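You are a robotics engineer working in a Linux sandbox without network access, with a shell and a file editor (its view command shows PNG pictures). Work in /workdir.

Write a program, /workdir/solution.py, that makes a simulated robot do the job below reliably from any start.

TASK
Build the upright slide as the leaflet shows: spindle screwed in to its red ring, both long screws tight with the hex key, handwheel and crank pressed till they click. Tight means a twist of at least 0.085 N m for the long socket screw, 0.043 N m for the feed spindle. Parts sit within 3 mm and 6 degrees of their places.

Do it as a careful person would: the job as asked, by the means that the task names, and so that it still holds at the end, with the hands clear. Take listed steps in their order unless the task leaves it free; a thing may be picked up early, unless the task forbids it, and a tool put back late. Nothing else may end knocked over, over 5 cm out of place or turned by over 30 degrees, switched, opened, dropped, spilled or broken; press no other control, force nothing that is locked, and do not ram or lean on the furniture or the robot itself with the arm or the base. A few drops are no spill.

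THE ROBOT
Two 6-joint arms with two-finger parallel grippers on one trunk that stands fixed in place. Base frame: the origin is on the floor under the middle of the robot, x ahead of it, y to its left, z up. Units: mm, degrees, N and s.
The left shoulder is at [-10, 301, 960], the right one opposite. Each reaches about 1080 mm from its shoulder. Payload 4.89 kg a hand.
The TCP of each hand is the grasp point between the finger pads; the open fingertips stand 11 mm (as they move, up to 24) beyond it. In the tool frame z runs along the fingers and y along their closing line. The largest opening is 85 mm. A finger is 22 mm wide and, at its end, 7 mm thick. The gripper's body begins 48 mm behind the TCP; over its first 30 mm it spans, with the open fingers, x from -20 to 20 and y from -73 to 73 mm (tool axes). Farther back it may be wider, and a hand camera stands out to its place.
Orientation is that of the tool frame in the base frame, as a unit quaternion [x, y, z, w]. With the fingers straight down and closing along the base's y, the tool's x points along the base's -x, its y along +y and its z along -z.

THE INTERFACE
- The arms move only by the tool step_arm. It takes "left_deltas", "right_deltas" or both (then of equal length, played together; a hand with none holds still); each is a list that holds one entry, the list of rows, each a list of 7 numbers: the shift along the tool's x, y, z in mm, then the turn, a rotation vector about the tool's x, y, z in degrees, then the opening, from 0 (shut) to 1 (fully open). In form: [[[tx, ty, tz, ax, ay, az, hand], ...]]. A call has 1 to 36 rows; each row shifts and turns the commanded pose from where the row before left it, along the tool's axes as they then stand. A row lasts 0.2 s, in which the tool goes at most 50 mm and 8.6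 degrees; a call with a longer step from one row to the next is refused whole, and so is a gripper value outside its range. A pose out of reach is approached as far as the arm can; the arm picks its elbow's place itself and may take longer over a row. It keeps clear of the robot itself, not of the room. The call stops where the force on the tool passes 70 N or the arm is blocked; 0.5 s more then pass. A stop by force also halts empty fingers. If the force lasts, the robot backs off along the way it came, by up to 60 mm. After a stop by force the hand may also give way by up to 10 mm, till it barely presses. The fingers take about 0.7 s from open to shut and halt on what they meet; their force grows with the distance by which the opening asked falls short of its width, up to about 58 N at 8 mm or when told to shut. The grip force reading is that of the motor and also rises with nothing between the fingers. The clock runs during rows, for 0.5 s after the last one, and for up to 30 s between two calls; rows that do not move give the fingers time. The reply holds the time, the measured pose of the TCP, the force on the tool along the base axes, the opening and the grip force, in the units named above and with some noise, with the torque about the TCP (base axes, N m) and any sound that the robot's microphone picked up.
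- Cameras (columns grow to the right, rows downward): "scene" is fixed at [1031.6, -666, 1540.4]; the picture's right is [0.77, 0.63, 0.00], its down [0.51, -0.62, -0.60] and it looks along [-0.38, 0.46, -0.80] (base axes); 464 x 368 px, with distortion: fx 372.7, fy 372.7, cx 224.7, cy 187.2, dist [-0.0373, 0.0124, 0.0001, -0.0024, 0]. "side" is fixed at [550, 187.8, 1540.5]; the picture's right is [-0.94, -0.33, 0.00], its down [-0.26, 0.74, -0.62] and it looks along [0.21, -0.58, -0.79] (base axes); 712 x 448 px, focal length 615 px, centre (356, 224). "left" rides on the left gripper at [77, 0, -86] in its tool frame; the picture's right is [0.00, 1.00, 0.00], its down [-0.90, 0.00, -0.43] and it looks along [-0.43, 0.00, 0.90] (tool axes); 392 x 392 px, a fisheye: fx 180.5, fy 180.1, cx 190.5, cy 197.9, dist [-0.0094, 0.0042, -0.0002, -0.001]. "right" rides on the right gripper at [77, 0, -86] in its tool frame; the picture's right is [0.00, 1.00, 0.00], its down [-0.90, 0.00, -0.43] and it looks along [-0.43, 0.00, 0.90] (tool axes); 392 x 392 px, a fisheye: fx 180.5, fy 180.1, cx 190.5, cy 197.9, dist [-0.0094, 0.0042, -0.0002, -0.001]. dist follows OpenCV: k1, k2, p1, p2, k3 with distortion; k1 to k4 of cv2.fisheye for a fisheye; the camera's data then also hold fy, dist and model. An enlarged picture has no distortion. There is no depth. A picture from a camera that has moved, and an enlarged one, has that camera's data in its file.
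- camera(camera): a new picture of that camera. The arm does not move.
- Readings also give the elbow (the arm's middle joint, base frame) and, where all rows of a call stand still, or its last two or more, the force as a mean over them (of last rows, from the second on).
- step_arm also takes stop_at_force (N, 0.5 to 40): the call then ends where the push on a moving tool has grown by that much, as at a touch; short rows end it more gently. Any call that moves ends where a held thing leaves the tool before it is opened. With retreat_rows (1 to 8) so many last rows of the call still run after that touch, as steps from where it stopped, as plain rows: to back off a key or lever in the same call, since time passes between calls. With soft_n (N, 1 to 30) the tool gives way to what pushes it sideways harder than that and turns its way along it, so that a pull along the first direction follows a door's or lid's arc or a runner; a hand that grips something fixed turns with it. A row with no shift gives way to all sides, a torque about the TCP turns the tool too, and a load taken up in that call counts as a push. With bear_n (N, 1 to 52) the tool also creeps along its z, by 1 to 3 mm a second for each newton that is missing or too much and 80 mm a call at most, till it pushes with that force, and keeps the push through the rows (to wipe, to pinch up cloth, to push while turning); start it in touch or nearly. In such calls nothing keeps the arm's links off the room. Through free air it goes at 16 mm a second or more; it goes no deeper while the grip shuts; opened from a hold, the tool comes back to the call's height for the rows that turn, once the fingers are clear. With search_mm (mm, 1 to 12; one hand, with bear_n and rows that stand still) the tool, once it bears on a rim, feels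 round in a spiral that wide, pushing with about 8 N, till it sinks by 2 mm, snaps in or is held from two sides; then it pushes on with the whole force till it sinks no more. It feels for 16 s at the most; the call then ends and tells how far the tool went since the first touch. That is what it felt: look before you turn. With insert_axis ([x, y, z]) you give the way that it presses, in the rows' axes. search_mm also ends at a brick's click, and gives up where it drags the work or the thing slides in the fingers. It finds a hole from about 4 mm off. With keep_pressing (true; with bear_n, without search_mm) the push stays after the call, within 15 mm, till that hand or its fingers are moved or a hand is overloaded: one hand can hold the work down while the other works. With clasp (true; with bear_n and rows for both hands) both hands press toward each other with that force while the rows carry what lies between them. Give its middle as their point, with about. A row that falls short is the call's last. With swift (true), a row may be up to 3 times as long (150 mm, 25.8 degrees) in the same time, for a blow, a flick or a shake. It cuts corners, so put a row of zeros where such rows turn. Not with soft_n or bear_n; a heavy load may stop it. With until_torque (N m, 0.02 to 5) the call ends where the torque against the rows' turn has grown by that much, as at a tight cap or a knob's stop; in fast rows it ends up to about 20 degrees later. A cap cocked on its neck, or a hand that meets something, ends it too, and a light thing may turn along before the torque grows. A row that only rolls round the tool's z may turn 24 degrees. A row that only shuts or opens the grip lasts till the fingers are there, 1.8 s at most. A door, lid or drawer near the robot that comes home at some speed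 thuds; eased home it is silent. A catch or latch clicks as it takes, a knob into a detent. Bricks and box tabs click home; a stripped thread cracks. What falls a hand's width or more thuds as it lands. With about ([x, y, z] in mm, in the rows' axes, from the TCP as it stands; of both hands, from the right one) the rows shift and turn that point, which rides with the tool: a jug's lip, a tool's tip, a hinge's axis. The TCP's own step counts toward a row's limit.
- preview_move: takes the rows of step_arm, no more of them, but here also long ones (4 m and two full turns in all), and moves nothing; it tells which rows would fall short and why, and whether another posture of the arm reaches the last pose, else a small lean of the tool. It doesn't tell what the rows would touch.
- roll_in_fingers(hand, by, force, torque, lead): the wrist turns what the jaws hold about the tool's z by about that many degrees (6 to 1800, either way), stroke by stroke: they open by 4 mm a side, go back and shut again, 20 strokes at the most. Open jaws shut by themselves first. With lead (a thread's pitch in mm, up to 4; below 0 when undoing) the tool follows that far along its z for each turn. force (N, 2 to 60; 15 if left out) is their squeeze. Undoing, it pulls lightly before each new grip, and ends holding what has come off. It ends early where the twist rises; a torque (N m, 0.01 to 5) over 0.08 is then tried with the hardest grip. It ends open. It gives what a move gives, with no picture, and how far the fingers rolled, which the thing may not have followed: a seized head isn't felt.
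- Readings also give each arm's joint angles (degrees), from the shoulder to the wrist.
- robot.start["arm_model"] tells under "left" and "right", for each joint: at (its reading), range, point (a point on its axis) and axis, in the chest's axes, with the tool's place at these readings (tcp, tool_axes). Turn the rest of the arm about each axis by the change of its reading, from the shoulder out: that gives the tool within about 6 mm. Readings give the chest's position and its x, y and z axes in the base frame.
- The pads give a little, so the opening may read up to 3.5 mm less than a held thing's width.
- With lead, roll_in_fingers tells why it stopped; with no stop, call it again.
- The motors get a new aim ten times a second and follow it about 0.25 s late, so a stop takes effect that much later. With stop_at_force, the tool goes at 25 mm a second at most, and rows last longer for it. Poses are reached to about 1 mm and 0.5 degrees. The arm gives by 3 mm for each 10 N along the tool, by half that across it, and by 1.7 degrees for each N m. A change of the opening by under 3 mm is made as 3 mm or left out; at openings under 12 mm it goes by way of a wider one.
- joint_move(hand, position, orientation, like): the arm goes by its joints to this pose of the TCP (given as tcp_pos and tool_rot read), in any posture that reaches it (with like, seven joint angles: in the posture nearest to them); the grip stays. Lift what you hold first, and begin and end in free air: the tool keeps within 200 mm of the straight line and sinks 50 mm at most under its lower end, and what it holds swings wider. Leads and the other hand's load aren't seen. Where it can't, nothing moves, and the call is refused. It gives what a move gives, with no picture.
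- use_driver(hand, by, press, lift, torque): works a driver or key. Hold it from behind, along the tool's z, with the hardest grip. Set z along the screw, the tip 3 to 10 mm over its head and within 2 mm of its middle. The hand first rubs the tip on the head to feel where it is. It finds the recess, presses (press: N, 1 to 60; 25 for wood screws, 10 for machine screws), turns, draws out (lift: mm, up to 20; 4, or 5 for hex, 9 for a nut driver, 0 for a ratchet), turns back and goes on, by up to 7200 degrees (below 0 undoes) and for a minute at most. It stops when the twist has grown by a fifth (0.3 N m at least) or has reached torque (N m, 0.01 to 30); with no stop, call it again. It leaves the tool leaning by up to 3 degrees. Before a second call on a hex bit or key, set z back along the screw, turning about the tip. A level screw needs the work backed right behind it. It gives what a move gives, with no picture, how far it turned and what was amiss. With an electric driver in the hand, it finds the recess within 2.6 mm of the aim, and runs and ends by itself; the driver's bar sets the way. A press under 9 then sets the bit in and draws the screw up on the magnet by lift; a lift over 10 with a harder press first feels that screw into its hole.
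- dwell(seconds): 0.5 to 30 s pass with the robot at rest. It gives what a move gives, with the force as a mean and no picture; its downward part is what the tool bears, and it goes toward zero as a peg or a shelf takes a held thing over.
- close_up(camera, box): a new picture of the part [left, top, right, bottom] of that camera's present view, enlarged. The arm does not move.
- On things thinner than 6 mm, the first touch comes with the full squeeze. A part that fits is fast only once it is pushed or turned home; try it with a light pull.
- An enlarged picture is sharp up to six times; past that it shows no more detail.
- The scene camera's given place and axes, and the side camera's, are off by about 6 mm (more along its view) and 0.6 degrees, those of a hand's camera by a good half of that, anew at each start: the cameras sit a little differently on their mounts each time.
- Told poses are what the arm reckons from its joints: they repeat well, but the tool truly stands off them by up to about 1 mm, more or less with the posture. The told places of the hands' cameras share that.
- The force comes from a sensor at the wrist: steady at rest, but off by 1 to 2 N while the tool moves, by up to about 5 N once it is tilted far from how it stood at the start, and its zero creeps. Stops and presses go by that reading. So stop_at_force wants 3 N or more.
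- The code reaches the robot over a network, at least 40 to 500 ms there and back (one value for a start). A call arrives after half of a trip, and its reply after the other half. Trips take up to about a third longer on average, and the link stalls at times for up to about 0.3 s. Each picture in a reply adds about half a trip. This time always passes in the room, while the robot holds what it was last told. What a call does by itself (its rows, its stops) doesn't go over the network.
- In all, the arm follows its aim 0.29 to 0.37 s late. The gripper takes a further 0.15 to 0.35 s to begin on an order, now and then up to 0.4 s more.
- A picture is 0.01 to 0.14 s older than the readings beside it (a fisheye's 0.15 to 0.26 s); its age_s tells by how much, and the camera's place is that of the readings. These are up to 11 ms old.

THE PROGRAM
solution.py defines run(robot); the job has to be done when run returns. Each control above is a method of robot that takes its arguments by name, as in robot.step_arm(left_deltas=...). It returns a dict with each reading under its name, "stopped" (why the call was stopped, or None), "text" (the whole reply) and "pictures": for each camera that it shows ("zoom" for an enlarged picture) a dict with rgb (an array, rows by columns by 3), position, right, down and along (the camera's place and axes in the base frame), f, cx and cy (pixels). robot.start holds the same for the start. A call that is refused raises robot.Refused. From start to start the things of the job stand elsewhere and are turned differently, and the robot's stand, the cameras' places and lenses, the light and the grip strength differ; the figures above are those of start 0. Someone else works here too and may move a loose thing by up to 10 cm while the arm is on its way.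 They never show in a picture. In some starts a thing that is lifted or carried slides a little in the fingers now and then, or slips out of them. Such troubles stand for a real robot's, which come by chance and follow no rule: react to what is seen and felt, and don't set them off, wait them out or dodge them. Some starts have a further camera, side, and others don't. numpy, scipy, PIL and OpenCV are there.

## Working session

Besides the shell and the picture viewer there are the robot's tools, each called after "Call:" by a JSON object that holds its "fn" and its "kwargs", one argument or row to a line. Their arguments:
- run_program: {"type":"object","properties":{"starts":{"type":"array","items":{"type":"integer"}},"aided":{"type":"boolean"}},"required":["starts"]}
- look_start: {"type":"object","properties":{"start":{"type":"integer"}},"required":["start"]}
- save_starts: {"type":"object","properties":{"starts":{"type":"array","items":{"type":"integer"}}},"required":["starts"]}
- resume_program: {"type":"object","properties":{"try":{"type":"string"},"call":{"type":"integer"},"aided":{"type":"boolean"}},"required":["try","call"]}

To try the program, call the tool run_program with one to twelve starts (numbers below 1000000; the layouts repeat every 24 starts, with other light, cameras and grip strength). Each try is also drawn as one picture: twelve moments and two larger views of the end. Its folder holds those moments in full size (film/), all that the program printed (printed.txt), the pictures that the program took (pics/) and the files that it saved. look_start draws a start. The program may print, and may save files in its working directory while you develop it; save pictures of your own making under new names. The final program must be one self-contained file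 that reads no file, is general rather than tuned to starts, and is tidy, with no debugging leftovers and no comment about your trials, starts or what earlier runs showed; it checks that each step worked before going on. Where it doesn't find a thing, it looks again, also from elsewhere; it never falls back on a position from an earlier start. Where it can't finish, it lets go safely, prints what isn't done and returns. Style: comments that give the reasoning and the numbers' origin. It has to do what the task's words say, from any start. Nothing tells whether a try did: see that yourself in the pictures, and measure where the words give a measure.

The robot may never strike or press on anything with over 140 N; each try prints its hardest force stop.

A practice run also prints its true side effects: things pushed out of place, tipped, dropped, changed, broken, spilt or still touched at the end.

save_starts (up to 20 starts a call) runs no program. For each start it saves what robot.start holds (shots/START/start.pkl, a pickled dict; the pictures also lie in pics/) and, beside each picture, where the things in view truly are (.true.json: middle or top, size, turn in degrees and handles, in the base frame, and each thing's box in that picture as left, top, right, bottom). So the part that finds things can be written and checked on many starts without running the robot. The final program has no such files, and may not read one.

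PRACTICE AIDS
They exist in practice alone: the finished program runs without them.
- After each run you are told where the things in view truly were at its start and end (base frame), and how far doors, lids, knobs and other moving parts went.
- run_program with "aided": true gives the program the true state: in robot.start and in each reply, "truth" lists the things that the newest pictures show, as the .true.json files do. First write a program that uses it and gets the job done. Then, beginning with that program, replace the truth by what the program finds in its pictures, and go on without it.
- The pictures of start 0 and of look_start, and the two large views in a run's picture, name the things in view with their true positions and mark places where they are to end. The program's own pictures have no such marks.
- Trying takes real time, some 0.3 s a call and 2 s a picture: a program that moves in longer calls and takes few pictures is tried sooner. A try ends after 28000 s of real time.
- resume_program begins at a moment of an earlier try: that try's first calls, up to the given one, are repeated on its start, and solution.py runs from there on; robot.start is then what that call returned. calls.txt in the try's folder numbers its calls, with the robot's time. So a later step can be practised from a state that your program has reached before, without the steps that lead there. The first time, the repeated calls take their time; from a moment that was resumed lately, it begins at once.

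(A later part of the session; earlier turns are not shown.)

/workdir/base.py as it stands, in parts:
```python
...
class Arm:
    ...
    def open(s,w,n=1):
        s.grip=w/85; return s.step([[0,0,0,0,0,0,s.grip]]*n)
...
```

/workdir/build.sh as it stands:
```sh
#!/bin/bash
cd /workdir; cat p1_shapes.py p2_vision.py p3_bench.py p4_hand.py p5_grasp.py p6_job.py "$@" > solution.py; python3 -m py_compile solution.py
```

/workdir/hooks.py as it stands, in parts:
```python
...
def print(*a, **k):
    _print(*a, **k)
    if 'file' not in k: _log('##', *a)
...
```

```bash
cd /workdir; sed -n 421,960p p6_job.py
```

```text
        felt there.  If it is held up on the way, it is lifted a little and tried slightly aside.
        """
        hand, part = self.hand, self.hand.held
        if part.shape.is_rod:
            self.check_hold()  # while its tip is still clear of the seat
        self.hover(place, entry)
        height, slack = entry + 1, min(3, 0.7 * entry)
        # A rod that was taken up lying may be tipped toward the camera, which hardly shows.
        across = np.cross(Z, hand.pose[:3, 1])
        wider = [miss * across for miss in (2, -2, 3.5, -3.5) if part.shape.is_rod and hand.pose[2, 2] > -0.9]
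        for nudge in NUDGES + wider:
            hand.settle(shift(nudge + (height + 2) * Z) @ place @ inverse(hand.hold), hand.hold[:3, 3])
            self.descend(shift(nudge - 9 * is_rest * Z) @ place)
            if part.position[2] - place[2, 3] >= slack:
                hand.measure_hold(is_at_seat=True)  # it may have slid, or been turned by a touch on the rim
            height = part.position[2] - place[2, 3]
            if abs(height) < slack:
                return
            if height < 0:
                break
        if part.name in ("spindle", "screw") and height < 10:
            # A thread catches at the first touch, and would bring the whole slide along.
            hand.line(turn(Z, 100, part.position) @ hand.pose)
        hand.rise(entry + 18 - height, step=5)
        raise Setback(f"the {part.name} does not go home")

    def let_go(self, place, gap=RELEASE_GAP):
        hand = self.hand
        part, hand.held = hand.held, None
        hand.pause()  # a part that is let go while it still rocks may jump
        hand.set_fingers(min(hand.width + 2 * gap + 1, FULL_OPENING))
        part.pose = place
        hand.back_off()

    def set_down(self, places):
        """Puts the held part on the mat, at the first of the places that has room for the hand."""
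        hand = self.hand
        place = next((place for place in places if best_placing(
            hand, hand.held, hand.hold, hand.width, [place], HOVER) is not None), None)
        if place is None:
            raise Setback(f"no room to put the {hand.held.name} down")
        hand.travel(shift(18 * Z) @ place @ inverse(hand.hold))
        hand.measure_hold()
        hand.settle(shift(10 * Z) @ place @ inverse(hand.hold), within=1)
        if not hand.lower(20, force=6, step=1.6):
            raise Setback("the mat was not felt")
        self.let_go(place)

    def places_in(self, hole, spins):
        return [lean @ hole.pose @ turn(Z, spin) for lean in (np.eye(4), self.tipping(hole)) for spin in spins]

    def stand(self, part, options):
        """Stands a part in a hole: the first of the options (hole, spins) that the hand can manage."""
        hand = self.hand
        for hole, spins in options:
            places, lift = self.places_in(hole, spins), hole.depth + 12
            if hand.held is not part:
                if part.hole and not any(self.plans(part, places, lift)):
                    continue
                self.fetch(part, places, lift)
            place = best_placing(hand, part, hand.hold, hand.width, places, lift)
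            if place is not None:
                mouth = Thing(hole.mouth, hole.pose @ shift(hole.depth * Z))
                place = self.aim([mouth], place @ inverse(hand.hold)) @ place
                self.origin = place, hole  # if it slips now, that is where it is likely to land
                self.lower_onto(place, hole.depth)
                part.hole = hole
                return self.let_go(place)
        raise Unreachable(f"no hole to stand the {part.name} in")

    def rack(self, part):
        self.stand(part, [(hole, EVERY_SPIN) for hole in self.bench.free_holes(part.name)])

    def return_key(self):
        """Puts the key back as it stood at first, unless it is there."""
        key, home = self.key, self.bench.holes["key"][0]
        for _ in range(3):
            if key.hole is home and length(rotation_between(key.pose, home.pose)) < 20:
                return
            # If it is held the wrong way for that, it goes in as it can and is taken anew.
            self.stand(key, [(home, [0]), (home, EVERY_SPIN)])
        raise Setback("the key does not go back as it stood")

    def laying_poses(self, lean):
        """The poses, the roomiest first, in which the leaning hand or its load all but touches the mat."""
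        hand, part, options = self.hand, self.hand.held, []
        obstacles, with_bench = hand.obstacles(ignore=self.bench.fixtures[:1]), hand.obstacles()
        load, opening = carry(hand.hold, part.shape.surface(8)), round(min(hand.width + 2 * TOPPLE_GAP, FULL_OPENING))
        low = carry(tool_pose((0, 0, 0), 0, lean), np.vstack([gripper(opening)[1], load]))[:, 2].min()
        for spot, yaw in itertools.product(self.free_spots(part), range(0, 360, 20)):
            pose = tool_pose(spot + (2 - low) * Z, yaw, lean)
            pose = shift((spot - carry(pose, load).mean(0)) * [1, 1, 0]) @ pose
            if self.bench.inset(carry(pose, load)).min() > 30 and hand.arm_gap(pose, with_bench) >= ARM_MARGIN:
                gap = hand.clearance(pose, obstacles, opening, load, 25)
                options += [(gap + min(self.bench.room(spot, [part]), 90) / 2, pose)] * int(gap > 8)
        return [pose for _, pose in sorted(options, key=lambda option: -option[0])]

    def shed(self):
        """Lays a part that is held askew on the mat by feel, as nearly the right way up as may be."""
        hand, part = self.hand, self.hand.held
        for lean in sorted(LAYING_LEANS, key=lambda lean: abs(topple(part.name, leaning(hand.hold, lean)))):
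            for pose in self.laying_poses(lean)[:12]:
                height = max(HOVER, hand.pose[2, 3] - pose[2, 3])
                if hand.posture(shift(height * Z) @ pose) and hand.route(shift(height * Z) @ pose) is not None:
                    hand.travel(shift(height * Z) @ pose)
                    hand.lower(height + 30, force=5, step=2.5)
                    part.has_fallen = True
                    self.let_go(part.pose, TOPPLE_GAP)
                    hand.rise(60, stop_at_force=10)
                    return hand.set_fingers(0)
        raise Setback(f"no room to put the {part.name} down")

    def recover(self, part):
        """Finds a part that has fallen, and gets it to lie on the mat as a loose part should."""
        for _ in range(5):
            if part.hole:
                self.inspect(part)
                break
            pose = self.look_for(part, part.pose)
            if pose is None:
                self.lose(part)
                raise Setback(f"the {part.name} is not where it was")
            part.pose = pose
            # The third row of a pose holds its tilt and its height.
            lies_flat = any(np.allclose(pose[2] - [0, 0, 0, self.bench.height], rest[2], atol=0.02)
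                            for rest in rests(part.name))
            if lies_flat and topple(part.name, pose) < 0.5:
                break
            self.rescue(part)
        else:
            raise Setback(f"the {part.name} does not come to lie properly")
        part.has_fallen = False

    def rescue(self, part):
        """Lays a part that has toppled or lies on top of something on a clear spot.

        Taken up with the hand leaning one way and let go with it leaning the other, it turns by
        up to 120 degrees, after which even one that was on its back drops the right way up.
        """
        def rights_it(grasp):
            return min(topple(part.name, leaning(grasp.hold, lean)) for lean in LAYING_LEANS) < 0.7

        options = self.any_grasps(part)
        if topple(part.name, part.pose) > 0.5:
            righting = (grasp for lean in (45, -45, 35, -35, 20, -20) for grasp in self.any_grasps(part, [lean]))
            options = itertools.chain(filter(rights_it, righting), options)
        grasp = next(filter(self.is_usable, options), None)
        try:
            if grasp is None:
                self.bad_grasps.clear()
                raise Setback(f"no way to take hold of the {part.name}")
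            self.pick(part, grasp)
        except Setback:
            part.missed_at.append(part.position)
            if len(part.missed_at) % 2 == 0:  # it may be something else that lies here
                self.lose(part)
            raise
        self.hand.is_askew = True
        self.shed()

    def put_away(self):
        """Frees the hand of what it holds."""
        part = self.hand.held
        if part is None:
            return
        if self.hand.is_askew:  # so high up, it clears all else however it hangs
            self.hand.rise(max(self.bench.height + 300 - self.hand.pose[2, 3], 0), stop_at_force=10)
            self.shed()
        elif part is self.key:
            self.return_key()
        elif part.name in RACK_HOLES:
            self.rack(part)
        else:
            self.set_down(self.free_places(part))


# ---------------------------------------------------------------------------------------- job

# Where a part goes on the foot: its x, the height of its underside when home and when it first
# meets its seat, the faces to aim by with their x and height, and the ways it may be turned.
Seat = namedtuple("Seat", "kind x home entry marks spins", defaults=[EVERY_SPIN])
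COLUMN_TOPS = [(COLUMN_TOP, x, 112) for x in BOTH_COLUMNS]
COLUMN_SEATS = [Seat("column", x, 12, 22, [(FOOT_HOLE, x, 22)]) for x in BOTH_COLUMNS]
RING_SEATS = [Seat("buffer ring", x, 22, 112, [(COLUMN_TOP, x, 112)]) for x in BOTH_COLUMNS]
TABLE_SEAT = Seat("table", 0, 30, 112, COLUMN_TOPS, [0])
SPINDLE_SEAT = Seat("spindle", 0, 70, 72, [(NUT_MOUTH, 0, 72)])
THRUST_SEAT = Seat("thrust ring", 0, 104.5, 146, COLUMN_TOPS)
PLATE_SEAT = Seat("head plate", 0, 108, 146, COLUMN_TOPS, [0, 180])
SCREW_SEATS = [Seat("screw", x, 12, 124, [(PLATE_HOLE, x, 124)]) for x in BOTH_COLUMNS]
COLLAR_SEAT = Seat("collar", 0, 124, 146, [(SPINDLE_TOP, 0, 146)])
WHEEL_SEAT = Seat("handwheel", 0, 138.2, 146, [(COLLAR_TOP, 0, 136)], [0])
CRANK_SEAT = Seat("crank", CRANK_OFFSET, 146, 153, [(CRANK_HOLE, CRANK_OFFSET, 153)])
FINISHED_SLIDE = Shape().solid((-58, 58), (-38, 38), (0, 22)).solid((-44, 44), (-32, 32), (0, 160))
RING_FALL = 24  # the palm would meet the column's top 18 mm before a buffer ring is down
# Threads: the way down to the stop, the pitch, and a twist of about twice what counts as tight.
SPINDLE_TRAVEL, SPINDLE_PITCH, SPINDLE_TWIST = 9.0, 1.5, 0.1
SCREW_TRAVEL, SCREW_PITCH, SCREW_TWIST, SOCKET_DEPTH = 6.0, 1.0, 0.15, 4.0
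STROKE_START, STROKE = 160, 300  # five flats of the hexagon, so the key fits again where it began
PRESS_FORCES = (25, 38, 50)  # push fits take up to 45 N
ATTEMPTS = 12


class Job(Handler):
    """The steps of the leaflet."""

    def has_room(self):
        """Whether the hand can fit the table, lift the screws in and turn the key where the foot stands."""
        hand, pose = self.hand, self.foot.pose
        obstacles = hand.obstacles(ignore=[self.foot])

        def is_clear(x, z, yaws, room):
            tools = (pose @ tool_pose((x, 0, z), yaw) for yaw in yaws)
            return (hand.clearance(tool, obstacles, 68, None, room, ARM_MARGIN + 8) >= room for tool in tools)

        yaws = heading(pose[:3, 3] - hand.shoulder) - heading(pose[:3, 0]) + np.arange(-150, 151, 60)
        return (all(all(is_clear(x, 230, yaws, 15)) and sum(is_clear(x, 310, yaws, 15)) > 3 for x in BOTH_COLUMNS)
                and any(is_clear(0, 73, (0, 180), 5)))

    def has_spare_room(self):
        """Whether the foot has room even if it is set down a little off its place."""
        return all(suppose(self.foot, self.has_room, pose=shift(3 * way) @ self.foot.pose) for way in (X, -X, Y, -Y))

    def ready_foot(self):
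        self.put_away()
        self.return_key()
        for _ in range(4):
            self.inspect(self.foot)
            if self.has_room():
                # The foot is labelled on both sides, so the slots may as well face the robot.
                if self.foot.pose[:3, 1] @ (self.foot.position - self.hand.shoulder) < 0:
                    self.foot.pose = self.foot.pose @ turn(Z, 180)
                self.built = [self.foot]
                return
            self.relocate(self.foot, self.has_spare_room)
        raise Setback("no room round the foot")

    def lay_out(self):
        """Brings round the parts that the arm could not get at past the finished slide."""
        def is_open(part):
            return suppose(self.foot, lambda: any(self.any_grasps(part)), shape=FINISHED_SLIDE)

        self.put_away()
        for part in itertools.filterfalse(is_open, self.loose()):
            self.inspect(part)
            self.move(part, functools.partial(is_open, part))

    def bring(self, seat, fall=0):
        """Fetches a part and holds it on its seat, or `fall` above; returns it and its place."""
        hand, entry = self.hand, seat.entry - seat.home - fall

        def places():
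            return [self.foot.pose @ upright([seat.x, 0, seat.home + fall], spin) for spin in seat.spins]

        # Where trying again has not helped, a new grasp may.
        if hand.held is None or hand.held.name != seat.kind or self.tries in (2, 4):
            self.put_away()
            self.return_key()
            part = self.unfitted(seat.kind)
            if part.name in RACK_HOLES and not part.hole:
                # A rod that has fallen sits truer in the fingers if it is taken from its rack again.
                with contextlib.suppress(Unreachable):
                    self.rack(part)
            if hand.held is not part:
                self.put_away()
                self.fetch(part, places(), entry + 12)
        part, like = hand.held, self.placing(places(), entry + 12) @ inverse(hand.hold)
        self.track_foot(like)
        marks = [Thing(shape, self.foot.pose @ shift([x, 0, z])) for shape, x, z in seat.marks]
        place = self.aim(marks, like) @ self.placing(places(), entry + 12)
        home = shift(-fall * Z) @ place
        try:
            self.lower_onto(place, entry, is_rest=not fall)
        except Dropped:
            part.pose = home
            if not self.is_seated(part):
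                raise
        self.built.append(part)
        return part, home

    def fit(self, seat, fall=0):
        """Fits a part; one that could not be felt home is looked at afterward."""
        part, home = self.bring(seat, fall)
        if self.hand.held:
            self.let_go(home)
        if fall and not self.is_seated(part):
            self.built.remove(part)
            raise Dropped(part)

    def is_seated(self, part):
        """Whether a picture of the slide shows the part where it should be."""
        picture = self.look_at_foot()
        if part.name == "buffer ring":  # half hidden by its column, but unmistakably red
            return picture.likeness(COLOURS[part.name], around(carry(part.pose, 8 * Z), 20)).max() > 0.4
        return match(picture.behind(self.built), part, flat_play(part.position, 1)).quality > 0.75

    def screw_in_spindle(self):
        """Rolls the spindle in by hand until its red ring stops it, and feels that it is down."""
        if self.built[-1].name != "spindle":
            self.bring(SPINDLE_SEAT)
        hand, spindle = self.hand, self.built[-1]
        if hand.held is spindle and length(carry(hand.hold, [0 * Z, 70 * Z])[:, :2]).max() > 1.5:
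            self.let_go(spindle.pose)  # the wrist has to roll about the spindle's own axis
        if hand.held is not spindle:
            self.track_foot()
            self.regrip(spindle)
        hand.held = None
        for _ in range(5):
            stopped = hand.call("roll_in_fingers", hand=hand.name, by=1800, force=20,
                                torque=SPINDLE_TWIST, lead=SPINDLE_PITCH)
            if stopped:
                break
        hand.opening = hand.width
        hand.back_off()
        spindle.pose = self.foot.pose @ shift((SPINDLE_SEAT.home - SPINDLE_TRAVEL) * Z)
        proud = hand.touch(spindle.top)
        hand.rise(15)
        if not stopped or "twist" not in stopped or proud > HEIGHT_SLACK:
            spindle.pose = shift(max(proud, 0) * Z) @ spindle.pose
            raise Setback("the spindle is not down to its ring")

    def regrip(self, part):
        """Shuts the fingers on a fitted part, from straight above."""
        hand = self.hand
        grasp = next(grasps(hand, part, [0], GRIPS[part.name][0]), None)
        if grasp is None:
            raise Setback(f"no room for the fingers round the {part.name}")
        hand.travel(shift(HOVER * Z) @ grasp.pose)
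        hand.set_fingers(grasp.opening)
        hand.settle(shift(HOVER * Z) @ grasp.pose)
        if hand.lower(HOVER, force=6, step=2.5):
            hand.rise(HOVER)
            raise Setback(f"the fingers met something above the {part.name}")
        hand.set_fingers(0)
        if hand.width < grasp.width / 2:
            hand.rise(HOVER)
            self.built.remove(part)
            raise Dropped(part)

    def tighten(self, seat):
        """Drives a screw down with the key, which is taken anew from its rack if it has slid."""
        spot = carry(self.foot.pose, seat.x * X)
        screw = min(self.named("screw"), key=lambda screw: length(screw.position - spot))
        for _ in range(8):
            if self.hand.held is not self.key or self.hand.slide > SLIDE:
                self.put_away()
            self.bring_key(screw)
            try:
                if self.drive(screw, self.foot.position[2] + seat.home - SCREW_TRAVEL):
                    return
            except Dropped:
                pose = moved_to(self.key.pose, screw.top - SOCKET_DEPTH * Z)
                self.origin = pose, Hole(pose, SOCKET_DEPTH, SCREW_HEAD)  # it may well stand in the socket
                raise
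        raise Setback("the key does not stay put in the fingers")

    def bring_key(self, screw):
        """Holds the key over a screw's socket."""
        hand = self.hand
        if hand.held is None:
            if not self.key.hole:  # where it lies, it can't be gripped from behind
                self.return_key()
            self.fetch(self.key, [upright(screw.top, spin) for spin in EVERY_SPIN], 18)
        self.track_foot()
        screw.pose = self.aim([Thing(SCREW_HEAD, shift(screw.top))], self.stroke_start(screw.top)) @ screw.pose
        self.check_hold()  # here, since the black tip would not show against the black plate
        if length(hand.hold[:2, 2]) > np.radians(3):
            self.put_away()
            raise Setback("the key has turned in the fingers")
        hand.travel(shift(18 * Z) @ self.stroke_start(screw.top))
        hand.measure_hold(is_at_seat=True)

    def stroke_start(self, tip):
        """The tool's pose with the key's tip at this point and the wrist wound back for a stroke."""
        hand = self.hand
        pose = tool_pose(tip, heading(tip - hand.shoulder))
        for _ in range(3):
            pose = shift(tip - carry(pose, hand.hold[:3, 3])) @ pose
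            posture = hand.posture(pose)
            if posture is None:
                raise Setback("the screw is out of reach")
            pose = pose @ turn(Z, posture[0] - STROKE_START)
        return shift(tip - carry(pose, hand.hold[:3, 3])) @ pose

    def drive(self, screw, bottom):
        """Turns a screw stroke by stroke until the twist rises with the screw at height `bottom`.

        The socket's countersink centres a tip that comes within 1 mm.  There the key takes the
        screw along by friction, and drops in as soon as their flats line up.  A stroke in which
        the key does not sink has missed the countersink, and the next is tried a little aside.
        Returns False if the key has slid too far in the fingers to go on.
        """
        hand, key = self.hand, self.hand.held
        aim = tip = screw.top
        nudges = iter(NUDGES[1:])
        for _ in range(24):
            if hand.slide > SLIDE:
                return False
            hand.settle(self.stroke_start(tip + 4 * Z), hand.hold[:3, 3], within=0.5)
            hand.lower(18, force=4, step=1.5, soft_n=1.5)
            start, idle = key.position, hand.reading("torque")[2]
            stopped = hand.roll(STROKE, about=hand.hold[:3, 3].tolist(), bear_n=6, soft_n=2,
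                                until_torque=0.7 * SCREW_TWIST)
            sunk = start[2] - key.position[2]
            is_tight = stopped and self.pull_tight(bottom + screw.shape.high[2], idle)
            if is_tight or sunk > 0.45:
                left = (screw.position[2] - bottom) * (not is_tight) - STROKE / 360 * SCREW_PITCH
                screw.pose = shift((bottom + max(left, 0) - screw.position[2]) * Z) @ screw.pose
            top = max(screw.top[2], key.position[2] + SOCKET_DEPTH)
            self.draw_key(top)
            if is_tight:
                return True
            nudge = 0 * X if sunk > 0.45 else next(nudges, None)
            if nudge is None:
                break
            tip = (start if sunk > 0.45 else aim + 1.7 * nudge) * [1, 1, 0] + top * Z
            hand.roll(hand.wrist_roll - STROKE_START)
        raise Setback("the screw does not come tight")

    def pull_tight(self, top, idle):
        """After a stroke has been stopped: whether the screw's head is down at `top` and bears the twist."""
        hand = self.hand
        hand.measure_hold(is_at_seat=True)
        is_tight = False
        if hand.held.position[2] + SOCKET_DEPTH - top < HEIGHT_SLACK:
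            # A stop slackens the twist, so it is built up again and read at rest.
            for _ in range(5):
                hand.roll(6, rest=3)
                is_tight = hand.reading("torque")[2] - idle > SCREW_TWIST
                if is_tight:
                    break
        hand.roll(-5)  # under twist the key might bind in the socket and lift the slide
        return is_tight

    def draw_key(self, top):
        """Lifts the key's tip clear of a screw's head, however far the key slides in the fingers."""
        hand = self.hand
        for _ in range(4):
            lacking = top + 4 - hand.held.position[2]
            if lacking < 1.5:
                return
            # The push has wound the arm up by 3 mm, which the lift has to make good as well.
            hand.play([[0, 0, -(lacking + 3) / 2, 0, 0, 0]] * 2)
            hand.measure_hold(is_at_seat=True)

    def press(self):
        """Presses the part last fitted with shut fingertips, harder and harder until it clicks."""
        hand, part = self.hand, self.built[-1]
        hand.touch(part.top)
        hand.sounds.clear()
        for force in PRESS_FORCES:
            hand.play([np.zeros(6)] * 10, bear_n=force)
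            if hand.sounds:
                break
        hand.back_off()
        if not hand.sounds:
            raise Setback(f"the {part.name} did not click")
        part.pose = shift(-1.2 * Z) @ part.pose

    def clear_hands(self):
        self.put_away()
        self.return_key()
        self.hand.travel(self.hand.raised(self.hand.pose, self.bench.height + 300))

    def give_up(self):
        """Puts down what is held, if need be right below the hand, and takes the hand away."""
        hand = self.hand

        def release():
            if hand.held is not None:
                hand.lower(hand.pose[2, 3] - self.bench.height, force=6)
                self.let_go(hand.held.pose)

        if hand is not None:
            for step in (self.put_away, self.put_away, release, self.return_key, release,
                         functools.partial(hand.rise, 100, stop_at_force=10)):
                with contextlib.suppress(Setback):
                    step()

    def steps(self):
        do = functools.partial
        return [("finding the bench", self.find_bench),
                ("setting out the foot", self.ready_foot),
                ("laying the parts out", self.lay_out),
                *[("fitting a column", do(self.fit, seat)) for seat in COLUMN_SEATS],
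                *[("fitting a buffer ring", do(self.fit, seat, RING_FALL)) for seat in RING_SEATS],
                ("fitting the table", do(self.fit, TABLE_SEAT)),
                ("screwing the spindle in", self.screw_in_spindle),
                ("fitting the thrust ring", do(self.fit, THRUST_SEAT)),
                ("fitting the head plate", do(self.fit, PLATE_SEAT)),
                *[("putting a screw in", do(self.fit, seat)) for seat in SCREW_SEATS],
                *[("tightening a screw", do(self.tighten, seat)) for seat in SCREW_SEATS],
                ("putting the key back", self.return_key),
                ("fitting the collar", do(self.fit, COLLAR_SEAT)),
                ("fitting the handwheel", do(self.fit, WHEEL_SEAT)),
                ("pressing the handwheel home", self.press),
                ("fitting the crank", do(self.fit, CRANK_SEAT)),
                ("pressing the crank home", self.press),
                ("clearing the hands", self.clear_hands)]

    def attempt(self, step):
        """Tries a step until it works; False if it never does."""
        is_cornered = False
        for self.tries in range(ATTEMPTS):
            try:
                if is_cornered:
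                    self.hand.regroup()
                if self.hand and self.hand.is_askew:
                    self.put_away()
                if self.lost:
                    self.survey()
                for part in [part for part in self.bench.parts if part.has_fallen]:
                    self.recover(part)
                step()
                return True
            except Setback as trouble:
                print(f"  setback: {trouble}")
                self.setbacks += 1
                is_cornered = isinstance(trouble, Unreachable)
                if isinstance(trouble, Dropped):
                    # It is looked for where it came from first, and then all over the mat.
                    trouble.part.pose, trouble.part.hole = self.origin
                    trouble.part.has_fallen = True
        return False


def run(robot):
    job = Job(robot)
    steps = job.steps()
    for number, (name, step) in enumerate(steps):
        if not job.attempt(step):
            job.give_up()
            print("Not done:", "; ".join(name for name, _ in steps[number:]))
            return
    print("The upright slide is built.")
```

```bash
cd /workdir; sleep 420; cat tmp/s2000.raw | cut -c1-400; cat hooks.py
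```

```text
2024 | L8 | move buffer ring 35 | move table 35 | someone crank [ 48. 126.] reach 898 | stand key [91. 68.  4.] | move crank 0 | >>  setback: no clear way for the arm | >>The upright slide is built. | 528 calls 111 pics 1367s cpu 27
2019 | L3 | move head plate 25 | someone handwheel [ 233. -349.] reach 859 | stand key [91. 68.  4.] | move crank 15 | >>The upright slide is built. | 519 calls 108 pics 1292s cpu 29
2027 | L11 | move foot 0 | move buffer ring 25 | move head plate 0 | move collar 25 | someone crank [ -10. -113.] reach 746 | >>The upright slide is built. | 514 calls 102 pics 1267s cpu 23
2025 | L9 | move table 0 | move foot 0 | someone thrust ring [ 17. -79.] reach 756 | move crank 15 | >>The upright slide is built. | 495 calls 101 pics 1239s cpu 40
2028 | L12 | move foot 0 | move buffer ring 25 | stand key [ 123. -375.    1.] | move thrust ring 25 | move head plate 15 | someone crank [-52.  56.] reach 777 | move crank 45 | >>The upright slide is built. | 573 calls 114 pics 1411s cpu 39
2031 | L15 | move foot 0 | move head plate 15 | move crank 55 | stand key [ -37. -280.    0.] | move thrust ring 15 | someone handwheel [ -27. -225.] reach 700 | >>The upright slide is built. | 563 calls 112 pics 1398s cpu 43
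2034 | L18 | move crank 35 | move table 45 | someone head plate [  83. -420.] reach 815 | move head plate 35 | >>The upright slide is built. | 495 calls 101 pics 1275s cpu 22
2037 | L21 | move foot 15 | someone collar [  5. 114.] reach 763 | move collar 0 | move crank 0 | >>The upright slide is built. | 488 calls 100 pics 1234s cpu 30
2043 | L3 | move head plate 25 | someone handwheel [ 217. -346.] reach 841 | stand key [91. 68.  4.] | move crank 15 | >>The upright slide is built. | 519 calls 108 pics 1301s cpu 33
2048 | L8 | move buffer ring 35 | move table 35 | someone handwheel [ 146. -158.] reach 887 | >>The upright slide is built. | 460 calls 98 pics 1194s cpu 21
2049 | L9 | move table 0 | move foot 0 | someone thrust ring [  27. -109.] reach 759 | move crank 15 | >>The upright slide is built. | 494 calls 101 pics 1241s cpu 44
2051 | L11 | move foot 15 | move collar 25 | someone buffer ring [ 60. 122.] reach 906 | >>  setback: no place from which to look | move buffer ring 25 | move head plate 0 | >>The upright slide is built. | 514 calls 102 pics 1293s cpu 31
2052 | L12 | move foot 0 | someone thrust ring [ 44. 115.] reach 890 | move thrust ring 0 | move buffer ring 25 | move head plate 15 | >>The upright slide is built. | 501 calls 102 pics 1272s cpu 28
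2055 | L15 | move foot 0 | move head plate 15 | someone crank [194. -50.] reach 949 | move crank 15 | stand key [ -37. -280.    0.] | move thrust ring 15 | >>The upright slide is built. | 565 calls 112 pics 1411s cpu 47
2058 | L18 | someone crank [216. -93.] reach 969 | move crank 15 | move table 45 | move head plate 35 | >>The upright slide is built. | 493 calls 101 pics 1270s cpu 28
2061 | L21 | move foot 15 | someone thrust ring [ 73. -68.] reach 764 | stand key [91. 68.  4.] | move collar 0 | move crank 0 | >>The upright slide is built. | 538 calls 110 pics 1323s cpu 86


# ---- development hooks (never part of the final program)
import pickle as _pk, time as _time, traceback as _tb, sys as _sys
_LOG = open('log.txt', 'w'); _N = [0]; _R = {}; _KEEP = []
np.set_printoptions(precision=2, suppress=True, linewidth=220)
def _log(*a):
    print(f"[{_R.get('t', 0):6.1f}|{_R.get('n', 0):3d}]", *a, file=_LOG); _LOG.flush()
_print = print
def print(*a, **k):
    _print(*a, **k)
    if 'file' not in k: _log('##', *a)
class _Robot:
    def __init__(s, r): s._r = r; s.start = r.start; s.Refused = r.Refused
    def __getattr__(s, name):
        def f(**k):
            r = getattr(s._r, name)(**k); _R['n'] = _R.get('n', 0) + 1; _R['t'] = r.get('time', _R.get('t', 0))
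            if r.get('truth'): _R['truth'] = r['truth']
            h = _R.get('hand')
            if h and name not in ('close_up', 'camera') and (set(k) - {h + '_deltas'} or r['stopped'] or [l for l in r['text'].split('\n') if l and not l.startswith(('left', 'right', 'time', 'chest', 'stopped'))]):
                _log('   ', name, {a: b for a, b in k.items() if 'deltas' not in a and a != 'hand'}, r[h + '_tcp_pos'], 'F', r[h + '_ft_force'], 'T', r[h + '_torque'], 'w', r[h + '_gripper_width'], (r['stopped'] or '')[:70],
                     *[l for l in r['text'].split('\n') if not l.startswith(('left', 'right', 'time', 'chest', 'stopped'))])
            return r
        return f
def _truth(p):
    T = [t for t in _R.get('truth', []) if 'centre' in t]
    if not T: return ''
    t = min(T, key=lambda t: length(np.array(t['centre']) - p))
    return f"truth {t['name']} {np.array(t['centre']) - p} tilt {t.get('tilt')}" if length(np.array(t['centre']) - p) < 15 else ''
_match = match
def match(picture, thing, plays):
    m = _match(picture, thing, plays); who = _sys._getframe(1).f_code.co_name
    if who == 'match_held': return m
    if who == '<genexpr>' or who == 'match_lying':
        f = _sys._getframe(1)
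        while f.f_code.co_name in ('<genexpr>', 'match_lying'): f = f.f_back
        who = f.f_code.co_name
    if who in ('recognise', 'sight'): return m
    _record(picture, thing, plays, m, who); return m
_match_held = match_held
def match_held(picture, part, spot, free):
    m = _match_held(picture, part, spot, free); _record(picture, part, [], m, 'hold' if free else 'seat'); return m
def _record(picture, thing, plays, m, who):
    _N[0] += 1; name = thing.name or 'face'
    _log(f"  match{_N[0]} {who} {name} q{m.quality:.2f}", m.amounts, m.pose[:3, 3], _truth(Thing(thing.shape, m.pose).middle) if thing.name else '')
    try:
        was = thing.pose; thing.pose = m.pose; o = Outline(picture, thing, [Play(X, 1)], np.zeros(1)); thing.pose = was
        im = (255 * (np.asarray(picture.lens['rgb']) / 255.) ** 0.7).astype(np.uint8)
        if len(o.points):
            px, n, _ = o.at(np.zeros(1))
            for p, st in zip(px, picture.edge_strength(px, n, 1)): cv2.circle(im, tuple(int(v) for v in np.round(p)), 0, (255, 255, 0) if st > 0.25 else (255, 0, 255), -1)
        cv2.putText(im, f"{_N[0]} {who} {name} {m.quality:.2f}", (3, 14), 0, 0.5, (255, 255, 255))
        cv2.imwrite(f'm{_N[0]:03d}.jpg', im[..., ::-1], [1, 92])
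        sh = lambda s: next((k for k, v in SHAPES.items() if v is s), None) or vars(s)
        _pk.dump(dict(who=who, lens=picture.lens, pose=picture.pose, tool=picture.tool, name=thing.name, shape=vars(thing.shape), start=was, found=m.pose, plays=[tuple(p) for p in plays],
                      blockers=[(vars(b.shape), b.pose) for b in picture.blockers if b is not thing]), open(f'm{_N[0]:03d}.pkl', 'wb'))
    except Exception: _log(_tb.format_exc())
    return m
def _wrap(cls, name, show=lambda s, a, r: r):
    old = getattr(cls, name)
    def new(s, *a, **k):
        if cls is Job and s.hand: _R['hand'] = s.hand.name
        t = _time.process_time()
        try: r = old(s, *a, **k)
        except Setback as e: _log(name, 'RAISED', e); raise
        _log(name, show(s, a, r), f'cpu {_time.process_time() - t:.1f}'); return r
    setattr(cls, name, new)
def _p(T): return None if T is None else f"{T[:3, 3]} z{T[:3, 2]} yaw {heading(-T[:3, 0]):.0f}"
_wrap(Job, 'pick', lambda s, a, r: (a[0].name, _p(a[1].pose), a[1].opening, 'w', s.hand.width, 'hold', _p(s.hand.hold)))
_wrap(Job, 'survey', lambda s, a, r: [(p.name, p.middle.round().tolist()) for p in s.bench.parts if not p.hole and p not in s.built])
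_wrap(Job, 'lower_onto', lambda s, a, r: ('miss', s.hand.held.position - a[0][:3, 3]))
_wrap(Hand, 'touch'); _wrap(Job, 'relocate', lambda s, a, r: (a[0].name, a[0].middle)); _wrap(Job, 'stand', lambda s, a, r: (a[0].name, a[0].middle))
_wrap(Job, 'attempt', lambda s, a, r: ('=======', getattr(a[0], 'func', a[0]).__name__, [x[:2] for x in getattr(a[0], 'args', ())[:1] if isinstance(x, tuple)], r))
_wrap(Job, 'pull_tight'); _wrap(Job, 'shed')
_wrap(Hand, 'calibrate', lambda s, a, r: ((inverse(NOMINAL_MOUNT) @ s.mount)[:3, 3], rotation_between(NOMINAL_MOUNT, s.mount), r[0, 2] - 104))
_wrap(Hand, 'measure_hold', lambda s, a, r: (r, _p(s.hold)))
_wrap(Hand, 'look', lambda s, a, r: f"tilt {np.degrees(np.arccos((r.eye - a[0])[2] / length(r.eye - a[0]))):.0f} dist {length(r.eye - a[0]):.0f} f {r.lens['f']:.0f}")
_settle, _follow = Hand.settle, Hand.follow
def _s(s, goal, point=(0, 0, 0), **k):
    out = []
    def note(): out.append(f"{carry(goal, point) - carry(s.pose, point)} {length(rotation_between(s.pose, goal)):.2f}")
    def f(*a, **kw): r = _follow(s, *a, **kw); note(); return r
    note(); s.follow = f
    try: _settle(s, goal, point, **k)
    finally: del s.follow; _log('  settle', *out)
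Hand.settle = _s
_confirm = Hand.confirm
def _c(s, goal):
    d, a = length((goal - s.pose)[:3, 3]), length(rotation_between(s.pose, goal))
    if d > 3.5 or a > 1.8: _log(f'  confirm {d:.1f} mm {a:.1f} deg')
    _confirm(s, goal)
Hand.confirm = _c
_run = run
def run(robot):
    try: _run(_Robot(robot))
    except Exception: _log(_tb.format_exc()); raise
```

```bash
cd /workdir; ./build.sh; awk 'length > 110 {print FILENAME": "FNR": "length}' p[1-6]_*.py | wc -l; awk 'length > 120 {print FILENAME": "FNR": "length}' p[1-6]_*.py; python3 -m pyflakes solution.py 2>&1 | head; python3 - <<'E'
import ast,re,collections
src=open('solution.py').read()
t=ast.parse(src)
names=collections.Counter(re.findall(r'[A-Za-z_]\w*',src))
for n in ast.walk(t):
    if isinstance(n,(ast.FunctionDef,ast.ClassDef)) and names[n.name]<2: print('unused def',n.name)
for n in t.body:
    if isinstance(n,ast.Assign):
        for x in ast.walk(n.targets[0]):
            if isinstance(x,ast.Name) and names[x.id]<2: print('unused const',x.id)
attrs=collections.Counter(n.attr for n in ast.walk(t) if isinstance(n,ast.Attribute) and isinstance(n.ctx,ast.Load))
for n in ast.walk(t):
    if isinstance(n,ast.Attribute) and isinstance(n.ctx,ast.Store) and attrs[n.attr]==0: print('unused attr',n.attr)
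for f in ast.walk(t):
    if isinstance(f,ast.FunctionDef):
        loads={n.id for n in ast.walk(f) if isinstance(n,ast.Name) and isinstance(n.ctx,ast.Load)}
        for n in ast.walk(f):
            if isinstance(n,ast.Name) and isinstance(n.ctx,ast.Store) and n.id not in loads and n.id!='_': print('unused local',f.name,n.id)
        for a in f.args.args:
            if a.arg not in loads and a.arg!='self': print('unused arg',f.name,a.arg)
E
grep -n -i -E "trial|start [0-9]|run [0-9]|earlier|seen across|debug|todo" solution.py
```

```text
26
p3_bench.py: 239: 129
p4_hand.py: 410: 128
python3.13: No module named pyflakes
unused def run
521:    trial = pixels[few] + np.tensordot(grid, motion[few], ([-1], [-1]))
522:    score = picture.edge_strength(trial, normals[few], blur).mean(-1)
599:# Colours as Picture.colours gives them: the mean and the spread seen across pictures.
```

```bash
cd /workdir; cat stats.py; ls runs | tail -40; ls runs/054_start239 | grep -v '^m[0-9]' | head -30
```

```text
import re,sys,glob,collections,numpy as np
D=collections.defaultdict(list)
for run in sys.argv[1:]:
    for l in open(run+'/log.txt'):
        m=re.search(r'match(\d+) (\w+) (.+?) q([\d.]+) ',l)
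        if not m: continue
        t=re.search(r'truth [a-z ]+\[([^\]]*)\]',l); e=np.array(t.group(1).split(),float) if t else None
        D[m.group(2),m.group(3)].append((float(m.group(4)),None if e is None else np.hypot(*e[:2]),run[-11:].replace('_start',':')+'#'+m.group(1)))
for k in sorted(D):
    v=sorted(D[k],key=lambda x:x[0]); e=[x for x in v if x[1] is not None]; worst=max(e,key=lambda x:x[1]) if e else None
    print(*k,len(v),'q',*[f'{x[0]:.2f}' for x in v[:3]],'med',f'{v[len(v)//2][0]:.2f}',v[0][2],*(['| err med %.1f max %.1f'%(np.median([x[1] for x in e]),worst[1]),worst[2],'q%.2f'%worst[0]] if e else []))
044_start14
044_start16
045_start0
045_start1
046_start2
046_start4
047_start5
047_start6
048_start5
048_start6
049_start5
049_start6
050_start5
050_start6
051_start216
051_start217
051_start218
051_start219
051_start220
051_start221
051_start222
051_start223
051_start224
051_start225
051_start226
051_start227
052_start224
053_start224
054_start228
054_start229
054_start230
054_start231
054_start232
054_start233
054_start234
054_start235
054_start236
054_start237
054_start238
054_start239
calls.txt
film
film.png
log.txt
pics
printed.txt
solution.py
```

```bash
cd /workdir; cat ed.py; awk 'length > 110 {print FILENAME": "FNR": "$0}' p[1-6]_*.py
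```

```text
def sub(f,a,b,n=1):
    s=open(f).read(); assert s.count(a)>=1,(f,a); open(f,'w').write(s.replace(a,b) if n==0 else s.replace(a,b,n))
def between(f,a,b,new):
    s=open(f).read(); i=s.index(a); j=s.index(b,i+1) if b else len(s); open(f,'w').write(s[:i]+new+s[j:])
p3_bench.py: 30: RACK_HOLES = {"column": [(0, 0), (45, 0)], "spindle": [(90, 0)], "screw": [(-3, 68), (33, 68)], "key": [(91, 68)]}
p3_bench.py: 94:         frames = [self.frame @ upright([x, -150, 0], slant) for x in range(200, 380, 3) for slant in range(-20, 21)]
p3_bench.py: 96:         edges = np.max([picture.likeness(MAT, before) * picture.likeness(WHITE, behind) for picture in pictures], 0)
p3_bench.py: 177:             for score, picture, pose in self.proposals(pictures, part, rest, ignore + perches * int(may_perch)):
p3_bench.py: 202:     points = np.array([carry(pose, part.shape.surface(7)) for pose in poses])[:, None] + np.array(errors)[:, None]
p3_bench.py: 239:     twins = [Thing(part.shape, turn(axis / length(axis), 180, part.middle) @ part.pose)] * (part.name == "table" or not is_level)
p4_hand.py: 46:     inside = np.all([shape.distance(points + 0.5 * side * axis) < 0.1 for axis in (X, Y, Z) for side in (-1, 1)], 0)
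p4_hand.py: 184:         return least_gap(carry(pose, points if load is None else np.vstack([points, load])), obstacles, enough)
p4_hand.py: 298:         poses = [pose for pose in between(self.pose, shift(distance * Z) @ self.pose, step=2) if self.posture(pose)]
p4_hand.py: 333:         for way, twist in np.random.default_rng(0).uniform(-1, 1, (60, 2, 3)) * np.linspace(0, 1, 60)[:, None, None]:
p4_hand.py: 380:         data = self.robot.close_up(camera=self.name, box=[left, top, left + box, top + box])["pictures"]["zoom"]
p4_hand.py: 403:         turns = [like] + [tool_pose(point, yaw, lean) for lean in (0, -20, 20, -40, 40) for yaw in range(0, 360, 20)]
p4_hand.py: 410:                 options.append((cost + 2 * (hand is not like), moved_to(hand, point - (distance + extra) * ray - camera[:, 3])))
p5_grasp.py: 71:             gap = min(hand.clearance(shift(z * Z) @ pose, obstacles, opening, None, 10, margin) for z in (0, HOVER))
p5_grasp.py: 100:         if abs(roll) < ROLL_LIMIT + 3 * leeway and pose[2, 2] < -0.17 and hand.posture(shift(lift * Z) @ pose):
p6_job.py: 94:                 poses = filter(lambda pose: pose is not None, (self.look_for(part, pose) for pose in poses[:4]))
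p6_job.py: 187:         picture = self.hand.look(middle, 45 + length(expected[-1] - expected[0]), 140, like).behind(self.built)
p6_job.py: 229:                 verdicts[kind.tobytes()] = best_placing(self.hand, part, grasp.hold, grasp.width, places, lift)
p6_job.py: 470:         return [lean @ hole.pose @ turn(Z, spin) for lean in (np.eye(4), self.tipping(hole)) for spin in spins]
p6_job.py: 508:         load, opening = carry(hand.hold, part.shape.surface(8)), round(min(hand.width + 2 * TOPPLE_GAP, FULL_OPENING))
p6_job.py: 513:             if self.bench.inset(carry(pose, load)).min() > 30 and hand.arm_gap(pose, with_bench) >= ARM_MARGIN:
p6_job.py: 524:                 if hand.posture(shift(height * Z) @ pose) and hand.route(shift(height * Z) @ pose) is not None:
p6_job.py: 565:             righting = (grasp for lean in (45, -45, 35, -35, 20, -20) for grasp in self.any_grasps(part, [lean]))
p6_job.py: 636:         return (all(all(is_clear(x, 230, yaws, 15)) and sum(is_clear(x, 310, yaws, 15)) > 3 for x in BOTH_COLUMNS)
p6_job.py: 641:         return all(suppose(self.foot, self.has_room, pose=shift(3 * way) @ self.foot.pose) for way in (X, -X, Y, -Y))
p6_job.py: 784:         screw.pose = self.aim([Thing(SCREW_HEAD, shift(screw.top))], self.stroke_start(screw.top)) @ screw.pose
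```

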